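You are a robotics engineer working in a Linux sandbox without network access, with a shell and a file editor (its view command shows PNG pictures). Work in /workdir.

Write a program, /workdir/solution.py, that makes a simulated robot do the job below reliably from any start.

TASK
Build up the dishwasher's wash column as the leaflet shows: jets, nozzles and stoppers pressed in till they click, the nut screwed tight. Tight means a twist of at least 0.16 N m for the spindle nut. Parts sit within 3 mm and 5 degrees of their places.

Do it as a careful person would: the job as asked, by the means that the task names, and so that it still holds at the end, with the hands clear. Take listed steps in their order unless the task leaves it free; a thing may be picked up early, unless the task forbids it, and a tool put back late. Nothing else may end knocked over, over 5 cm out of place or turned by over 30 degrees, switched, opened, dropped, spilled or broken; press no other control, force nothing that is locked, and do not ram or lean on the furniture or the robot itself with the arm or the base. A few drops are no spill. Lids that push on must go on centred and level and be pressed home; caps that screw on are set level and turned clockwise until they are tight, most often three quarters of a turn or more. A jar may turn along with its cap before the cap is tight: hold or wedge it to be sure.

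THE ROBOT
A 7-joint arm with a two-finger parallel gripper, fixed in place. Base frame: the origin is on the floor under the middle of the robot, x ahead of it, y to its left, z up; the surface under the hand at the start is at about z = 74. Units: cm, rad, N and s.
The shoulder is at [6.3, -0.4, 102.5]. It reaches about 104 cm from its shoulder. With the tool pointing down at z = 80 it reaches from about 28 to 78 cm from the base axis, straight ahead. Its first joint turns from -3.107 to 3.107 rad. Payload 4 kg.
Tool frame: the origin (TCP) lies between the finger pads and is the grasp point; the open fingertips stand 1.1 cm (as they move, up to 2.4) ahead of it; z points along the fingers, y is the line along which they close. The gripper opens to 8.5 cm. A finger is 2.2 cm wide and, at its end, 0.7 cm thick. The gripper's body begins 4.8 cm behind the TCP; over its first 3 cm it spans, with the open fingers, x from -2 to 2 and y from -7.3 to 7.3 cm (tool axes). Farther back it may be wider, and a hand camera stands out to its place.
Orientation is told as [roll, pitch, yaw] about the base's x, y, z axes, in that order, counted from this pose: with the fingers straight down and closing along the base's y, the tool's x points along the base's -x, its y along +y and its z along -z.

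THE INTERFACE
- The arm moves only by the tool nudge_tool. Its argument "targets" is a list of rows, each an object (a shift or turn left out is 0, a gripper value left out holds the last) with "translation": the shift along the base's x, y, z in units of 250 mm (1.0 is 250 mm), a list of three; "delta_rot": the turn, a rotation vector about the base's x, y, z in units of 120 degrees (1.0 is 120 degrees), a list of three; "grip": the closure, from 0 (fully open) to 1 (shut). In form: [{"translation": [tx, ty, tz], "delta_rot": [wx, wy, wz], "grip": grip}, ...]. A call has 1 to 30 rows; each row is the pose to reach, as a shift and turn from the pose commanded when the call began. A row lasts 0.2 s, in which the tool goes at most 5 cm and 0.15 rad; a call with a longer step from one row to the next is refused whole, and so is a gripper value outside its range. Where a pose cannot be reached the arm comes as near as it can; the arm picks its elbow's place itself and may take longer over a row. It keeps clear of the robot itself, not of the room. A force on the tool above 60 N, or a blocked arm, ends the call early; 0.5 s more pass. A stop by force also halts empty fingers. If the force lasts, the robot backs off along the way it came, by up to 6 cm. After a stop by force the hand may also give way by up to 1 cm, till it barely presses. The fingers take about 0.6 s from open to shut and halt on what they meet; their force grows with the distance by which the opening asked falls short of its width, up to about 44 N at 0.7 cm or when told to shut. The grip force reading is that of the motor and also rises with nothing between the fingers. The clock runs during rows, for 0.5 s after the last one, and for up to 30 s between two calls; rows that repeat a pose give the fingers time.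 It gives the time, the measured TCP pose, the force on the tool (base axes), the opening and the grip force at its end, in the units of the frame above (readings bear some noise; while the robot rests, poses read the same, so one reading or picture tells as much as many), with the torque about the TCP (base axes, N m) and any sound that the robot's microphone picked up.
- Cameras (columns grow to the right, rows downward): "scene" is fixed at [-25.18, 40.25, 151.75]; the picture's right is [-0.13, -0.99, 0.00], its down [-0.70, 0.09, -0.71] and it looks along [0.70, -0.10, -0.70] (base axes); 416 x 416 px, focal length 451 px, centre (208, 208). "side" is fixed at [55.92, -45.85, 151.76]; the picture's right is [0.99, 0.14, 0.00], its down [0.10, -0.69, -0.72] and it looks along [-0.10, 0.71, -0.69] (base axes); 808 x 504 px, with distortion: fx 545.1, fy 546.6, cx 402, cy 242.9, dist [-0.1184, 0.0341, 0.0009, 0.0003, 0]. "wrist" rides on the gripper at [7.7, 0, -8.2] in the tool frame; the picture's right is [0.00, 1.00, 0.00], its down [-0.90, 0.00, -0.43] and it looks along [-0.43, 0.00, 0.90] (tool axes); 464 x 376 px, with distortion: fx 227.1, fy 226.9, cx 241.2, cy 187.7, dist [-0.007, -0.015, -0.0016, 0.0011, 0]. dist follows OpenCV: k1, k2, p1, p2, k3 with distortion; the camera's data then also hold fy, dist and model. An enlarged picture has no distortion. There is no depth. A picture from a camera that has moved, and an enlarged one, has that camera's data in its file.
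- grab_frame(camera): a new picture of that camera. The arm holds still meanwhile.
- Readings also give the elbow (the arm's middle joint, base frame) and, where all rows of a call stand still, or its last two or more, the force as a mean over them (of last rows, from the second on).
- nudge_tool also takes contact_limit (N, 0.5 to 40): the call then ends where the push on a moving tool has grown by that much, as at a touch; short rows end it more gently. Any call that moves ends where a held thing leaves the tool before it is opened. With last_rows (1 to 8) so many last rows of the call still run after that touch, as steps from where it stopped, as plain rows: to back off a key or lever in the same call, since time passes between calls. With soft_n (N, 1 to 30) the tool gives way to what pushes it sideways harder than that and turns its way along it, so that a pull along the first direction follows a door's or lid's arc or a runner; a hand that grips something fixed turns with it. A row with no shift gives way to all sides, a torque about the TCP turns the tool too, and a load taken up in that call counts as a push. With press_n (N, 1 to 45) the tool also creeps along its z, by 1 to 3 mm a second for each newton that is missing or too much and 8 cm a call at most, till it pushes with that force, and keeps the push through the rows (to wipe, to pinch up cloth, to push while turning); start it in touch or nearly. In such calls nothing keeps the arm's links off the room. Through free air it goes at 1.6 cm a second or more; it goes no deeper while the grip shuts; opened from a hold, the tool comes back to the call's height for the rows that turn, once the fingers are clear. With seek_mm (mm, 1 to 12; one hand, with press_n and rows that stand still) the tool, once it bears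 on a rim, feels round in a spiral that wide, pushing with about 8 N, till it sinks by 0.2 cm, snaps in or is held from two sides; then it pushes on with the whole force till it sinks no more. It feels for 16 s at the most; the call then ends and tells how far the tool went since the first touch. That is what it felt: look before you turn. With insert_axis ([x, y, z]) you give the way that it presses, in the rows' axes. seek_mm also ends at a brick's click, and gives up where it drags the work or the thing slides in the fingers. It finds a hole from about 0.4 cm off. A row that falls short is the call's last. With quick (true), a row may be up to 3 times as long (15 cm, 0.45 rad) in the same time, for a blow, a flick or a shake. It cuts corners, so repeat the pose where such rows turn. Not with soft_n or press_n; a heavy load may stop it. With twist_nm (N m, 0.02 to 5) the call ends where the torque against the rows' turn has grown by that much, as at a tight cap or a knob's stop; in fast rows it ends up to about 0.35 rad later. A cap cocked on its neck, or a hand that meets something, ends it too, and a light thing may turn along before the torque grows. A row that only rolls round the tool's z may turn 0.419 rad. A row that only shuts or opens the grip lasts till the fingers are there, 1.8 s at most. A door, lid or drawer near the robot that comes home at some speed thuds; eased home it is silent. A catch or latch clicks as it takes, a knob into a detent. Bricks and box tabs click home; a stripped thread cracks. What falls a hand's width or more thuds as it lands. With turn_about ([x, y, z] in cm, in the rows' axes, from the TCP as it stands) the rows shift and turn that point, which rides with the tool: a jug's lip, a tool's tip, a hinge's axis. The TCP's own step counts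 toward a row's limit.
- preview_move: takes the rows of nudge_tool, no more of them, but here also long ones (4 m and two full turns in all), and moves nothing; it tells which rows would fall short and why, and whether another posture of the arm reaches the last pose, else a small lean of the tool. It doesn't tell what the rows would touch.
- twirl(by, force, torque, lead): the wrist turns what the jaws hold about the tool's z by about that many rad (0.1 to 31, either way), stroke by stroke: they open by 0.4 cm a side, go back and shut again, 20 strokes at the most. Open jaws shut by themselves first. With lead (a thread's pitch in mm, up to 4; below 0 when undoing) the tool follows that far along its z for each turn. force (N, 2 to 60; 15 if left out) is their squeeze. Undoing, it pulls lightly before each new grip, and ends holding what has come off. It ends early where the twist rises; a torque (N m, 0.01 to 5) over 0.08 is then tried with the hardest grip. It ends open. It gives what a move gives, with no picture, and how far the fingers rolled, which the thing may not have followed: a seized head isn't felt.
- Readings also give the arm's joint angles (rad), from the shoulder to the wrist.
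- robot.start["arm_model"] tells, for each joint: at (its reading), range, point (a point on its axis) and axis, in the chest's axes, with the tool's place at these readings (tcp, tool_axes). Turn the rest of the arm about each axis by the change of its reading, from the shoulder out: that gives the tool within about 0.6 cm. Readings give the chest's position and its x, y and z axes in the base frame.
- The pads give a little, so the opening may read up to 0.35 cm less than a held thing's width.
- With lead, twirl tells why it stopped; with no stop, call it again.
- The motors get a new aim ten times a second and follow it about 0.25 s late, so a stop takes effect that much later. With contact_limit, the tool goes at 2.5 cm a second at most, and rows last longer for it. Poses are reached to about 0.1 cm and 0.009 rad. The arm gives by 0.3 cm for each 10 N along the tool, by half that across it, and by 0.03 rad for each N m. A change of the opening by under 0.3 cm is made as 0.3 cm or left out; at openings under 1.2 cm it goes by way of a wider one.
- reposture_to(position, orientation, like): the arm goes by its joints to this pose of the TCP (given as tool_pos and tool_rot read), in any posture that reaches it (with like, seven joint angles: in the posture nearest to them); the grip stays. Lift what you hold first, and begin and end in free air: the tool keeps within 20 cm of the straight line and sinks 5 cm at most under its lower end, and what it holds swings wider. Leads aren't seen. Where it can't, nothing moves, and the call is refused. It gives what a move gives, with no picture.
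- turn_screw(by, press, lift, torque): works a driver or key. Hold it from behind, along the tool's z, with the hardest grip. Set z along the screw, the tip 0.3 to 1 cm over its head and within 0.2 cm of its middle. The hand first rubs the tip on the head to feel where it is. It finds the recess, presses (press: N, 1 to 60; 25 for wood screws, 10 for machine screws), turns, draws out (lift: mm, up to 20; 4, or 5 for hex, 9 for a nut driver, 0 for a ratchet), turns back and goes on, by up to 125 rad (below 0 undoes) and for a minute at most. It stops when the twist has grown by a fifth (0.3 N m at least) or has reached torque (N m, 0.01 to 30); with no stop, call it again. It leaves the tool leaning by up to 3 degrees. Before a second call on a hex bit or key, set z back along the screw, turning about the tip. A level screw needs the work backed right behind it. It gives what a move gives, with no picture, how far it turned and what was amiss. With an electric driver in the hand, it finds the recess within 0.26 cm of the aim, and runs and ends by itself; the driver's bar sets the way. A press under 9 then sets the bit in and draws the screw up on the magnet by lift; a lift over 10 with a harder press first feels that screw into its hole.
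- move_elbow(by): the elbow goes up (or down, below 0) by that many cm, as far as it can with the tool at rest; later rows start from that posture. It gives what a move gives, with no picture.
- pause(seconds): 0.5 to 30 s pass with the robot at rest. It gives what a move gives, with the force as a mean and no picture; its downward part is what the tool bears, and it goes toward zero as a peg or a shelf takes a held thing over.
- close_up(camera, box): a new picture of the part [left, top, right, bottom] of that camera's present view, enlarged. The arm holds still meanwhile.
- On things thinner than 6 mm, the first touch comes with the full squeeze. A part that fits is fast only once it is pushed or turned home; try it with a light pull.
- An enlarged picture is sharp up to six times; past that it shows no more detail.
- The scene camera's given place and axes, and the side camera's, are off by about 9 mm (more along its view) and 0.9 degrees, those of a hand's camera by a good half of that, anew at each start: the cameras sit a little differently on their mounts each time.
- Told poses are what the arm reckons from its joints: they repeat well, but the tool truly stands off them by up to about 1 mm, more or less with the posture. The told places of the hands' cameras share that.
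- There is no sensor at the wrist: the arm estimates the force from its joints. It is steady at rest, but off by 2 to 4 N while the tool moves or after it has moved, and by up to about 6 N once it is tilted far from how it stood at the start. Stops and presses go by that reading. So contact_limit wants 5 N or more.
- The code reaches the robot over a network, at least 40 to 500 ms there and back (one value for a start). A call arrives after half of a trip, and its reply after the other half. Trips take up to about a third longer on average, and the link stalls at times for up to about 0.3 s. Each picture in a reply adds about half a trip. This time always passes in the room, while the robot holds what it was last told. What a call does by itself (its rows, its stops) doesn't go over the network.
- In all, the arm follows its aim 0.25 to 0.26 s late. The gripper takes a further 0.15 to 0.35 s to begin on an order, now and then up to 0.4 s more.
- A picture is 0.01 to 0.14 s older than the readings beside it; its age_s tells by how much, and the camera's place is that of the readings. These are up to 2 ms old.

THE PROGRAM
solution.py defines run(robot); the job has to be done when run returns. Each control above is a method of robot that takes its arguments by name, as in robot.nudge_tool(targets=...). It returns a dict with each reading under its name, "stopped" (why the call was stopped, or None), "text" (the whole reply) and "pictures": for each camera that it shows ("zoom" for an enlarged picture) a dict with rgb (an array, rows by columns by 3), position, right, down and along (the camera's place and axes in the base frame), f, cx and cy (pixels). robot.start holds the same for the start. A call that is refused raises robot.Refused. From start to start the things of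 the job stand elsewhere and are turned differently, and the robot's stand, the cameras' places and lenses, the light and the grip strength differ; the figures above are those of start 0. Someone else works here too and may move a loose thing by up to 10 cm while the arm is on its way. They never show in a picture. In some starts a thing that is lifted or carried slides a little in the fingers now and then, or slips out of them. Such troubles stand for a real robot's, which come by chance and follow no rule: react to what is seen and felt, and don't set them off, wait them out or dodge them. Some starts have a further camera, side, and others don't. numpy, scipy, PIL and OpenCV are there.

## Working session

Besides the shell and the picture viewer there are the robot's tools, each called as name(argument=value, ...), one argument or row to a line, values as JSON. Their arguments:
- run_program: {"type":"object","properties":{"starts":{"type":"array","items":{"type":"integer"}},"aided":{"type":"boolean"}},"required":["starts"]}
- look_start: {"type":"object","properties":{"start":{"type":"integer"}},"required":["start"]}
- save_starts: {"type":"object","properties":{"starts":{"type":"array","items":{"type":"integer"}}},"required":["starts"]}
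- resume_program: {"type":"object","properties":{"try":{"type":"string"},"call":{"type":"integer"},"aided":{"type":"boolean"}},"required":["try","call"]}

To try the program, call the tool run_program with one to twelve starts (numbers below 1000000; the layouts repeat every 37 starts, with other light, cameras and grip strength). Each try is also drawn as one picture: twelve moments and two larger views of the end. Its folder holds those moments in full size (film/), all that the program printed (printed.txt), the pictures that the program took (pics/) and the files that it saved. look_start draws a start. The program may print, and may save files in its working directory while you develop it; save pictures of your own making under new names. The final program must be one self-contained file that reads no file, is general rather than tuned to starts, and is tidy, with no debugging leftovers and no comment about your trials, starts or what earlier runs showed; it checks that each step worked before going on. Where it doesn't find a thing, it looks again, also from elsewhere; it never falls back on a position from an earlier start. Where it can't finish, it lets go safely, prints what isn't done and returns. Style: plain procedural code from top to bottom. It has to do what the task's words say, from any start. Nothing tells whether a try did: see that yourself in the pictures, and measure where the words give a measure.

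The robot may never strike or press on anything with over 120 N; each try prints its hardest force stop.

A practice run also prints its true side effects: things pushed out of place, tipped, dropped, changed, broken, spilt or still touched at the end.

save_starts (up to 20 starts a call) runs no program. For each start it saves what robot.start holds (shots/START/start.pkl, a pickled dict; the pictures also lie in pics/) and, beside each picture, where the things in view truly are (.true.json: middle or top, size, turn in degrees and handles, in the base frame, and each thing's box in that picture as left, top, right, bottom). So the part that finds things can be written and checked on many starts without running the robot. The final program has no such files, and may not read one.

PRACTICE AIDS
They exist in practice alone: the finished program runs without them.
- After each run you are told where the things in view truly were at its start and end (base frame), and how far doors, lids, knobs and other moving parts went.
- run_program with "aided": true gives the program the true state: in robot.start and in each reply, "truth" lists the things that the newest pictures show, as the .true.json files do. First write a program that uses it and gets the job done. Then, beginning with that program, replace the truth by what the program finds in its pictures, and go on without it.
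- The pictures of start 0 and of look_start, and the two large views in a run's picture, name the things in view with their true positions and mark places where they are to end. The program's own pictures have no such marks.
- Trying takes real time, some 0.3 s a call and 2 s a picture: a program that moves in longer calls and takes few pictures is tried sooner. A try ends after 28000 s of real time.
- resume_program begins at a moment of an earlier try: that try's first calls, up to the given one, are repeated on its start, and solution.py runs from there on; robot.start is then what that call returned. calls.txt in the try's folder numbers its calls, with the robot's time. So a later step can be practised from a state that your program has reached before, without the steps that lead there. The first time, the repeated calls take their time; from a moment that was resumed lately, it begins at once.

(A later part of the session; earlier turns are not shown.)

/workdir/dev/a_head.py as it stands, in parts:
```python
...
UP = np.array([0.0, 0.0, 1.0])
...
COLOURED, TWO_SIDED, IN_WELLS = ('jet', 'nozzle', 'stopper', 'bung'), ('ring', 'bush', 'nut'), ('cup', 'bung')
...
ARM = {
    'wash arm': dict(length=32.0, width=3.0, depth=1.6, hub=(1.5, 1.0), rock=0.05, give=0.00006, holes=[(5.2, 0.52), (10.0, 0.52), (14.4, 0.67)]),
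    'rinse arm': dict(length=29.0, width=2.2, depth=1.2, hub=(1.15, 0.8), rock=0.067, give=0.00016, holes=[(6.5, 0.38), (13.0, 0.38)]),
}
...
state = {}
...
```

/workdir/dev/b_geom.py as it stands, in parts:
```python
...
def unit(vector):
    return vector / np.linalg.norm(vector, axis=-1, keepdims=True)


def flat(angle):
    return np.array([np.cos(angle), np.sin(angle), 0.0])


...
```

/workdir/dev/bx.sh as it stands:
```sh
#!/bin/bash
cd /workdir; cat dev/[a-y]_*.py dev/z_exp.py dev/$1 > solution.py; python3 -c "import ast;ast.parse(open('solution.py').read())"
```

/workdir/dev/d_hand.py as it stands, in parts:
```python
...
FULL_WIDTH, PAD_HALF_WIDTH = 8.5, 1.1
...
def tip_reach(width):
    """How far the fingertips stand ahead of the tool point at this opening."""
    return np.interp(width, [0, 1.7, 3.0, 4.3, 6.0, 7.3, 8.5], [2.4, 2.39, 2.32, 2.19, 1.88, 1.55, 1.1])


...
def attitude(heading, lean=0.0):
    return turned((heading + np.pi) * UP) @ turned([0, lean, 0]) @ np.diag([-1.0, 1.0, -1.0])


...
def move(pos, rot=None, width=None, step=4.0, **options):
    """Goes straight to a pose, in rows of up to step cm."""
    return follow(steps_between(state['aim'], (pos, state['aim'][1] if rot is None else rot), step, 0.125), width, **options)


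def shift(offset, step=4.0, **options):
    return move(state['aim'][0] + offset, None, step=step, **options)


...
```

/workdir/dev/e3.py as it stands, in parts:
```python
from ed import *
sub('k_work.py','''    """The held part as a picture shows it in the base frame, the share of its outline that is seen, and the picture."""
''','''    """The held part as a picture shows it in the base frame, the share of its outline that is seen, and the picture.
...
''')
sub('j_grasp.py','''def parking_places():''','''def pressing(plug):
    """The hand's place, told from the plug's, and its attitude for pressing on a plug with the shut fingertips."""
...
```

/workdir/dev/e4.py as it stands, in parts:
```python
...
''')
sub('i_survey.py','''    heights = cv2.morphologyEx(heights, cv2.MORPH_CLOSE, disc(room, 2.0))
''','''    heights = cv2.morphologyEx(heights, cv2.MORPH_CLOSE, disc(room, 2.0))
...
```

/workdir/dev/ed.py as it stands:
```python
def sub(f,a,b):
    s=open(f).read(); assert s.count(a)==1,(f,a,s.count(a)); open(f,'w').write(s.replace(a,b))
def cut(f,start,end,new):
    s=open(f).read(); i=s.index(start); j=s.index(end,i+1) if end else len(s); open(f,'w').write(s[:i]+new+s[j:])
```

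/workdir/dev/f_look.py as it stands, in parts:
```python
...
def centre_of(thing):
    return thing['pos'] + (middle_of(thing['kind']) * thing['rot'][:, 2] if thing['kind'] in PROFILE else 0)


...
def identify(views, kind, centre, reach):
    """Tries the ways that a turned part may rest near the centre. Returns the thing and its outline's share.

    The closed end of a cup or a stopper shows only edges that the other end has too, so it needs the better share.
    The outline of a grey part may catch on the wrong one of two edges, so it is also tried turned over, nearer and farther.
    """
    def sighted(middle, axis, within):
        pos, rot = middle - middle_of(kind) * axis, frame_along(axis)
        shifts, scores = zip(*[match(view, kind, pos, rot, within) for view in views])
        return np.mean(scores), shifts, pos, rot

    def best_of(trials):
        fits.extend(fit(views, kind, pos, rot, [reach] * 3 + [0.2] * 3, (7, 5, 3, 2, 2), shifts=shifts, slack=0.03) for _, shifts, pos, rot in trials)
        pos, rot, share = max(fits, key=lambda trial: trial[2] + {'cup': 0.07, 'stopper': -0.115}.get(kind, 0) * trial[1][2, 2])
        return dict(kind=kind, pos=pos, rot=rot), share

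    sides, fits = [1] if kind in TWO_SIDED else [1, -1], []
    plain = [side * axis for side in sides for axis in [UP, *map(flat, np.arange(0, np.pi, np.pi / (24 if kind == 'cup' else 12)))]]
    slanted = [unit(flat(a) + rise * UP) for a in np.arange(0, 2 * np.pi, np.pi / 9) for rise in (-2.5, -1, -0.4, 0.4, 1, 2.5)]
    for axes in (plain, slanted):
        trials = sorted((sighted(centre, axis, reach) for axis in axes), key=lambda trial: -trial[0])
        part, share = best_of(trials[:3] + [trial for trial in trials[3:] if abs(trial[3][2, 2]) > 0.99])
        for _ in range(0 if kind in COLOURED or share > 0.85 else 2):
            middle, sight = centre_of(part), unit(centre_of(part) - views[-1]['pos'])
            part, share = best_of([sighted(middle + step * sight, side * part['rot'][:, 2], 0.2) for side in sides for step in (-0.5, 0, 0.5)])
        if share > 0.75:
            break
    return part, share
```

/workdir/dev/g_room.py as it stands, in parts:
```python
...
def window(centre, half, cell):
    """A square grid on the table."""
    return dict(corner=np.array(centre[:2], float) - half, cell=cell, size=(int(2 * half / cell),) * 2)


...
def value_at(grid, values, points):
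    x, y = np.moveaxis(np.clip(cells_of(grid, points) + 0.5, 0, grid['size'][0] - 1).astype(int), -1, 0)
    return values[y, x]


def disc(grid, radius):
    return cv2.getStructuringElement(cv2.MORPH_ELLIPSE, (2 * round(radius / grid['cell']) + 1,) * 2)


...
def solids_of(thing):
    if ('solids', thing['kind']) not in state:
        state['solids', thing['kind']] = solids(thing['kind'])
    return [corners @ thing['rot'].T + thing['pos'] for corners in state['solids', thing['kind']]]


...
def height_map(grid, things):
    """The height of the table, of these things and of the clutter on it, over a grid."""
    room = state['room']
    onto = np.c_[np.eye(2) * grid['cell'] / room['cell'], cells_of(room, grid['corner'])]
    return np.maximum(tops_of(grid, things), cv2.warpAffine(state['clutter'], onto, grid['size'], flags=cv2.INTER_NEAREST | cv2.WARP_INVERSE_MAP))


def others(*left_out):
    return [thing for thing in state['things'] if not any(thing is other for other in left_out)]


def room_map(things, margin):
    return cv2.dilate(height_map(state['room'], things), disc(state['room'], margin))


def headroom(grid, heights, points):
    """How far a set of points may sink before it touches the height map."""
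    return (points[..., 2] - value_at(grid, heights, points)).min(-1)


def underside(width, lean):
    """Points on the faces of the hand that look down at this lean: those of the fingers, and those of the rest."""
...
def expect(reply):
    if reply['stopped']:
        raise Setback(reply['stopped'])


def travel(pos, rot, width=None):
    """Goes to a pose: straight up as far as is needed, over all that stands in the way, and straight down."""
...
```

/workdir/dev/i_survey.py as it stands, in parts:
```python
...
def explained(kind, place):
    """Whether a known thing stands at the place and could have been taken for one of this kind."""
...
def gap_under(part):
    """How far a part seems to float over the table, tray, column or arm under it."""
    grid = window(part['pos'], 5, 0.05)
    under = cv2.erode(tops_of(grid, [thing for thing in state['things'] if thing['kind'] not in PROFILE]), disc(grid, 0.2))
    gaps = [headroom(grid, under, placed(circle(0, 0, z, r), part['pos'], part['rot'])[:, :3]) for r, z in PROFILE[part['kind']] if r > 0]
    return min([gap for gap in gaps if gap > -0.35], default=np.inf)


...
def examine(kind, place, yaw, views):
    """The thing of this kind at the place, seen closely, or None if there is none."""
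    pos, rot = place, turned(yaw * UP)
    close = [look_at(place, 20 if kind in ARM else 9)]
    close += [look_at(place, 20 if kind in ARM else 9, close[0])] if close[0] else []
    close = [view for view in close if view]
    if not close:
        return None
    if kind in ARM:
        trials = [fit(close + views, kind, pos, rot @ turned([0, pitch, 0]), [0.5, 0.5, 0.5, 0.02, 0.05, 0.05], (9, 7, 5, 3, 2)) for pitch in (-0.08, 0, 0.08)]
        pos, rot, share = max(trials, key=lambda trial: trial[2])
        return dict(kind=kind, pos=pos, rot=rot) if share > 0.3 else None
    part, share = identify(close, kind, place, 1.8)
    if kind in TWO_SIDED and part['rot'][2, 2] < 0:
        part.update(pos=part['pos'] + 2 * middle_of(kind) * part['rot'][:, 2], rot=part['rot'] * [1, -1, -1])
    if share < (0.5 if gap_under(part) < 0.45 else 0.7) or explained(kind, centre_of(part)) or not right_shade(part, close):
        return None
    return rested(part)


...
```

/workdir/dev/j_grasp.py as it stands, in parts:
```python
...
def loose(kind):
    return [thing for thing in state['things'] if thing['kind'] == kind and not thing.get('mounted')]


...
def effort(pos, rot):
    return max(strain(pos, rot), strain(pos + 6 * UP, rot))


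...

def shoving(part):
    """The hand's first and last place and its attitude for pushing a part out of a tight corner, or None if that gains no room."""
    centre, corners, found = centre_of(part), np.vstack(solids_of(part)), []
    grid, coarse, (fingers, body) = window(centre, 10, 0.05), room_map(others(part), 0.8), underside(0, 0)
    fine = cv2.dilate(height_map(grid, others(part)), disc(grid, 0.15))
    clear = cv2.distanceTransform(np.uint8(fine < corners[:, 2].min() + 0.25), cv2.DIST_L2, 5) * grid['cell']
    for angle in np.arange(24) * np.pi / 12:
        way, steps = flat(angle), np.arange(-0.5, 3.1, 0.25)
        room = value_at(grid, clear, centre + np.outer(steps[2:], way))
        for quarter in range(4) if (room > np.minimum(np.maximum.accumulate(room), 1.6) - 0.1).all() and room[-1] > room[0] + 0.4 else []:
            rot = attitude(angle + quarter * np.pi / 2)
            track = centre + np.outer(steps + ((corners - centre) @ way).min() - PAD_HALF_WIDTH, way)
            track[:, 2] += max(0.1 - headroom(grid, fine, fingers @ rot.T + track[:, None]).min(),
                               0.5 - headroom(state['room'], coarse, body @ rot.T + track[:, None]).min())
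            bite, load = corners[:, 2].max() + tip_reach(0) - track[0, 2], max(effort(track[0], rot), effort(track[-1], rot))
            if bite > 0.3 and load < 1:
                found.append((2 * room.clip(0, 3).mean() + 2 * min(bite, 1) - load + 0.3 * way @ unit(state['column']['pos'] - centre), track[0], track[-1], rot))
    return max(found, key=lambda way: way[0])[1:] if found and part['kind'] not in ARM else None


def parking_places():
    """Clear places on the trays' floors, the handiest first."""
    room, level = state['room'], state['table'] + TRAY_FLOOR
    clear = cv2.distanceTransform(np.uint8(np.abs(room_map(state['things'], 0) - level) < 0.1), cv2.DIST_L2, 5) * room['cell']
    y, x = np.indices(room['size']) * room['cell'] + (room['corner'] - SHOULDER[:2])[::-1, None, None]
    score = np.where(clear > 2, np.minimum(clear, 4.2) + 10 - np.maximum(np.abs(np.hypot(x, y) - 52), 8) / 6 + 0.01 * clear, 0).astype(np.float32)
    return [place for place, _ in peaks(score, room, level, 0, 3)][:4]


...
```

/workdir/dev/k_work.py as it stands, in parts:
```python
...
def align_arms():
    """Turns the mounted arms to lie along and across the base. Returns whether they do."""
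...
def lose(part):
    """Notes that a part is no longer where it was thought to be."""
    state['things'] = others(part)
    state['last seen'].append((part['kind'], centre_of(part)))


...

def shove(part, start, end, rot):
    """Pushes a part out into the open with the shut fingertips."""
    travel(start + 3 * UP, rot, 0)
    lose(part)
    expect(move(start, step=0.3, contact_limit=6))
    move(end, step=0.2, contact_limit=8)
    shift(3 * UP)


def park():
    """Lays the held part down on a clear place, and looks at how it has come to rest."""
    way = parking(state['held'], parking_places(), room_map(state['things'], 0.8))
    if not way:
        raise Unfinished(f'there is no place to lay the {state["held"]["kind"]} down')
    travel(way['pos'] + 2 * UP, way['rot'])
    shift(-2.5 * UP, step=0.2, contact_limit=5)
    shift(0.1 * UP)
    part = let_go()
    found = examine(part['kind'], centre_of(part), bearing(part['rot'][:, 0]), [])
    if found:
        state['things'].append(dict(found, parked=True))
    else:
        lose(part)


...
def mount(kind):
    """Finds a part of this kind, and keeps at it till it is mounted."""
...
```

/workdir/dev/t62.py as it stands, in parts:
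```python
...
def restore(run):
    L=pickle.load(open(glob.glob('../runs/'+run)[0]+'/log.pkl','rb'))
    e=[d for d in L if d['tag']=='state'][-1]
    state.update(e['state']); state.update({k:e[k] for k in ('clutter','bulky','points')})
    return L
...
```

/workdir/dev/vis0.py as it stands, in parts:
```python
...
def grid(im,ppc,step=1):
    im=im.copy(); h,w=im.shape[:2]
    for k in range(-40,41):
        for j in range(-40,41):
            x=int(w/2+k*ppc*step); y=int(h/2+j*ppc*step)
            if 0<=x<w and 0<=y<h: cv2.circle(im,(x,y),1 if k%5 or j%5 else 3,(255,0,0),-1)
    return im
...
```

```bash
cd /workdir/dev; python3 - <<'EOF'
from ed import *
sub('f_look.py',"    The outline of a grey part may catch on the wrong one of two edges, so it is also tried turned over, nearer and farther.","    A cup's outline may catch on the wrong one of two edges, so it is also tried turned over, nearer and farther.")
sub('f_look.py',"range(0 if kind in COLOURED or share > 0.85 else 2)","range(2 if kind == 'cup' else 0)")
sub('i_survey.py',"    if share < (0.5 if gap_under(part) < 0.45 else 0.7) or explained(","    if share < (0.7 if gap_under(part) > 0.45 else 0.58 if kind == 'cup' else 0.5) or explained(")
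cut('j_grasp.py','def shoving(','def parking_places','''def shoving(part):
    """How to get a part out of a tight corner with the shut fingertips, or None if that gains no room.

    Returns the hand's first and last place, its attitude, and whether it has to drag the part by its top, as it cannot get behind it.
    """
    centre, corners, found = centre_of(part), np.vstack(solids_of(part)), []
    grid, coarse, (fingers, body) = window(centre, 10, 0.05), room_map(others(part), 0.8), underside(0, 0)
    fine, top = cv2.dilate(height_map(grid, others(part)), disc(grid, 0.15)), corners[:, 2].max() + tip_reach(0)
    clear = cv2.distanceTransform(np.uint8(fine < corners[:, 2].min() + 0.25), cv2.DIST_L2, 5) * grid['cell']
    for angle in np.arange(24) * np.pi / 12:
        way, steps = flat(angle), np.arange(-0.5, 3.1, 0.25)
        room = value_at(grid, clear, centre + np.outer(steps[2:], way))
        if (room < np.minimum(np.maximum.accumulate(room), 1.6) - 0.1).any() or room[-1] < room[0] + 0.4:
            continue
        for rot in (attitude(angle + quarter * np.pi / 2) for quarter in range(4)):
            for dragged in (False, True) if part['kind'] in TWO_SIDED and part['rot'][2, 2] > 0.95 else (False,):
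                track = centre + np.outer(steps + (0.3 if dragged else ((corners - centre) @ way).min() - PAD_HALF_WIDTH), way)
                track[:, 2] += max(0.1 - headroom(grid, fine, fingers @ rot.T + track[:, None]).min(),
                                   0.5 - headroom(state['room'], coarse, body @ rot.T + track[:, None]).min())
                bite, load = top - track[0, 2], max(effort(track[0], rot), effort(track[-1], rot))
                if bite > (0 if dragged else 0.3) and load < 1:
                    track[:, 2] += bite * dragged
                    merit = 2 * room.clip(0, 3).mean() + 2 * min(bite, 1) - load - 3 * dragged + 0.3 * way @ unit(state['column']['pos'] - centre)
                    found.append((merit, track[0], track[-1], rot, dragged))
    return max(found, key=lambda way: way[0])[1:] if found and part['kind'] not in ARM else None


''')
cut('k_work.py','def shove(','def park(','''def shove(part, start, end, rot, dragged):
    """Pushes or drags a part out into the open with the shut fingertips."""
    travel(start + 3 * UP, rot, 0)
    lose(part)
    if dragged:
        move(start - 0.5 * UP, step=0.15, contact_limit=5)
    else:
        expect(move(start, step=0.3, contact_limit=6))
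    shift(end - start, step=0.2, contact_limit=8 + 8 * dragged)
    shift(3 * UP)


''')
EOF
cat p18.py; grep -n "MOUNT" ../runs/041_start21/out.txt | tail -2; sed -n '840,850p' ../runs/041_start21/calls.txt | cut -c1-120; grep -n "MOUNT" ../runs/041_start20/out.txt; sed -n '220,226p' ../runs/041_start20/calls.txt | cut -c1-120
cat > t73.py <<'EOF'
from t62 import *
restore('041_start21'); p=loose('ring')[0]; print(centre_of(p),shoving(p))
EOF
python3 t73.py
```

```text
def experiment(robot):
    restore(state['robot'], '033_start75', 198)
    mount('cup')
    for t in mounted('cup') + mounted('bung'): push_into_well(t); sits(t)
349: 1133 784 MOUNT nozzle
379: 1227 844 MOUNT ring
840 1222.0 s nudge_tool
841 1223.0 s nudge_tool
842 1224.5 s nudge_tool
843 1225.7 s nudge_tool
844 1226.7 s nudge_tool
845 1256.8 s grab_frame
846 1257.0 s close_up
22:  200 154 MOUNT bung
37:  233 178 MOUNT cup
51:  261 199 MOUNT cup
220 301.1 s nudge_tool
221 302.8 s nudge_tool
222 302.9 s close_up
223 304.3 s nudge_tool
224 304.4 s close_up
225 308.3 s nudge_tool
226 308.3 s close_up
[27.686 40.506 74.808] (array([27.544, 40.365, 77.609]), array([30.019, 42.84 , 77.609]), array([[-0.707,  0.707,  0.   ],
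       [ 0.707,  0.707,  0.   ],
       [ 0.   ,  0.   , -1.   ]]), True)
```

```bash
cd /workdir/dev; cat > p19.py <<'EOF'
def experiment(robot):
    restore(state['robot'], '041_start21', 844)
    mount('ring'); mount('nut'); align_arms()
EOF
./bx.sh p19.py
```

```text
(no output)
```

resume_program(
  try="041_start21",
  call=844,
)

```text
start 21: the program ran to its end; ended at 1666 s after 124 calls; force stops 0; side effects: none; picture: runs/042_start21/film.png
truly, at the start (base frame, cm): wash column middle [51.3, 39.8, 81.1], turned 44.0 degrees; filter cup middle [42.3, 58.5, 76.1], turned -92.0 degrees; filter cup middle [69.6, 35.0, 76.1], turned -22.0 degrees; drain bung middle [76.4, 29.7, 76.2], turned -45.0 degrees; slip ring middle [27.7, 40.5, 74.8], turned 99.0 degrees; slip ring middle [55.2, 13.7, 74.8], turned -175.0 degrees; spacer bush middle [38.5, 43.9, 74.8], turned -96.0 degrees; wash arm middle [27.9, 61.9, 76.5], turned 45.0 degrees; rinse arm middle [76.8, 19.5, 76.0], turned 39.0 degrees; wash jet middle [19.6, 48.2, 75.2], turned 27.0 degrees; wash jet middle [27.5, 47.7, 75.2], turned -97.0 degrees; wash jet middle [34.1, 52.9, 75.2], turned -103.0 degrees; wash jet middle [25.2, 70.1, 74.8], turned 171.0 degrees; arm stopper middle [34.0, 64.2, 75.6], turned -103.0 degrees; arm stopper middle [18.5, 67.6, 75.0], turned 44.0 degrees; rinse nozzle middle [75.3, 6.4, 74.7], turned 148.0 degrees
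truly, at the end (base frame, cm): wash column middle [51.3, 39.8, 81.1], turned 44.0 degrees; filter cup middle [46.0, 36.3, 76.5], turned 147.0 degrees; filter cup middle [54.8, 45.0, 76.5], turned -177.0 degrees; drain bung middle [54.5, 36.4, 76.6], turned 49.0 degrees; slip ring middle [51.3, 39.7, 86.4], turned -10.0 degrees; slip ring middle [51.2, 39.7, 79.4], turned -169.0 degrees; spacer bush middle [51.3, 39.8, 83.2], turned 129.0 degrees; wash arm middle [51.3, 39.8, 81.1], turned 44.0 degrees; rinse arm middle [51.3, 39.7, 85.0], turned -46.0 degrees; wash jet middle [58.5, 46.7, 81.7], turned 119.0 degrees; wash jet middle [47.5, 36.2, 81.7], turned -44.0 degrees; wash jet middle [55.0, 43.4, 81.7], turned 170.0 degrees; wash jet middle [44.0, 32.9, 81.7], turned 146.0 degrees; arm stopper middle [40.8, 29.8, 81.7], turned -159.0 degrees; arm stopper middle [61.8, 49.8, 81.7], turned 26.0 degrees; rinse nozzle middle [46.8, 44.4, 85.5], turned -146.0 degrees
```

```bash
cd /workdir/dev; head -24 ../runs/042_start21/out.txt | cut -c1-170; cat > p19.py <<'EOF'
def experiment(robot):
    restore(state['robot'], '041_start20', 199)
    c = loose('cup')[0]; c['pos'] = np.array([65.5, 20.8, 74.4]); c['rot'] = np.eye(3); lose(c)
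    mount('cup')
EOF
./bx.sh p19.py
```

```text
 1228 845 MOUNT ring
 1228 845   > search
 1228 845   > shove
 1254 848    .shove 5 p [27.52, 40.28, 77.58] F [-1.1, 1.1, -0.2] w 0.00 25.30 stop stopped in row 24: the force on the tool changed b 
 1259 850   > search
 1263 856   identify ring [27.63 40.62 74.71] share 0.91 [27.68 40.53 74.8 ] [-0. -0.  1.] #4
 1263 856   > shove
 1289 858    .shove 5 p [27.53, 40.33, 77.56] F [-0.7, -0.4, 0.2] w 0.00 24.80 stop stopped in row 24: the force on the tool changed b 
 1294 860   > search
 1298 866   identify ring [27.63 40.62 74.71] share 0.90 [27.68 40.54 74.82] [-0.  0.  1.] #7
 1298 866   plan ring seat [27.68 40.54 74.81] tilt 0 lean 0 -0 head -2 w 3.20 3.64 cost 3.26 0.00 short 0 
 1314 869     fit refit_loose ring share 0.98 d [-0.   -0.04 -0.01] turn [-0.  0. -0.] #8
 1320 873    rise 0.03
 1322 876     held d [ 0.02  0.   -0.02] y 0.01 -0 [0.98, 0.98] #9
 1323 877    taken w 3.08 held [-0.97  0.    2.32] lean -0 [0.8, 0.98, 0.98] #9
 1323 877   seat [0. 0. 9.] lean -0 head 2 short 0.00
 1328 881     held d [0. 0. 0.] y 0.01 0 [0.95, 0.95] #10
 1333 884    .feel_in 7 p [51.97, 40.44, 88.32] F [-0.5, 0.4, 1.3] w 3.08 34.70 stop stopped in row 4: the force on the tool changed by 
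 1333 884    fed h -0.01 sag 0.00 
 1336 888     fit sits ring share 0.88 d [-0.03  0.    0.  ] turn [-0.  0. -0.] #11
 1336 888     fit sits ring share 0.88 d [-0.03  0.    0.  ] turn [-0.  0. -0.] #11
 1336 888    sits True
 1336 888 MOUNT nut
 1336 888   > search
```

resume_program(
  try="041_start20",
  call=224,
)

```text
start 20: the program ran to its end; ended at 377 s after 62 calls; force stops 0; side effects: none; picture: runs/043_start20/film.png
truly, at the start (base frame, cm): wash column middle [43.7, 26.3, 81.1], turned -54.0 degrees; filter cup middle [38.4, 43.3, 76.1], turned 14.0 degrees; filter cup middle [70.9, 24.0, 76.1], turned -109.0 degrees; drain bung middle [74.9, 17.9, 76.2], turned -135.0 degrees; slip ring middle [25.4, 33.2, 74.8], turned -45.0 degrees; slip ring middle [56.0, 9.2, 74.8], turned 134.0 degrees; spacer bush middle [32.4, 36.6, 75.2], turned 91.0 degrees; wash arm middle [26.7, 53.5, 76.5], turned -134.0 degrees; rinse arm middle [69.6, 6.0, 76.2], turned 45.0 degrees; wash jet middle [17.1, 48.4, 75.3], turned -52.0 degrees; wash jet middle [15.3, 33.3, 74.8], turned -141.0 degrees; wash jet middle [30.5, 41.2, 75.2], turned 73.0 degrees; wash jet middle [18.8, 63.4, 74.8], turned -58.0 degrees; arm stopper middle [23.1, 57.1, 75.1], turned 44.0 degrees; arm stopper middle [37.3, 49.2, 75.4], turned 45.0 degrees; rinse nozzle middle [56.2, -1.2, 75.1], turned 31.0 degrees
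truly, at the end (base frame, cm): wash column middle [43.7, 26.3, 81.1], turned -54.0 degrees; filter cup middle [48.3, 22.0, 76.5], turned -135.0 degrees; filter cup middle [41.2, 32.2, 76.5], turned 107.0 degrees; drain bung middle [40.0, 23.6, 76.6], turned -89.0 degrees; slip ring middle [25.4, 33.2, 74.8], turned -45.0 degrees; slip ring middle [56.0, 9.2, 74.8], turned 134.0 degrees; spacer bush middle [32.4, 36.6, 75.2], turned 91.0 degrees; wash arm middle [26.7, 53.5, 76.5], turned -134.0 degrees; rinse arm middle [69.6, 6.0, 76.2], turned 45.0 degrees; wash jet middle [17.1, 48.4, 75.3], turned -54.0 degrees; wash jet middle [15.3, 33.3, 74.8], turned -141.0 degrees; wash jet middle [30.5, 41.2, 75.2], turned 73.0 degrees; wash jet middle [18.8, 63.4, 74.8], turned -58.0 degrees; arm stopper middle [23.1, 57.1, 75.1], turned 44.0 degrees; arm stopper middle [37.3, 49.2, 75.4], turned 45.0 degrees; rinse nozzle middle [56.2, -1.2, 75.1], turned 31.0 degrees
```

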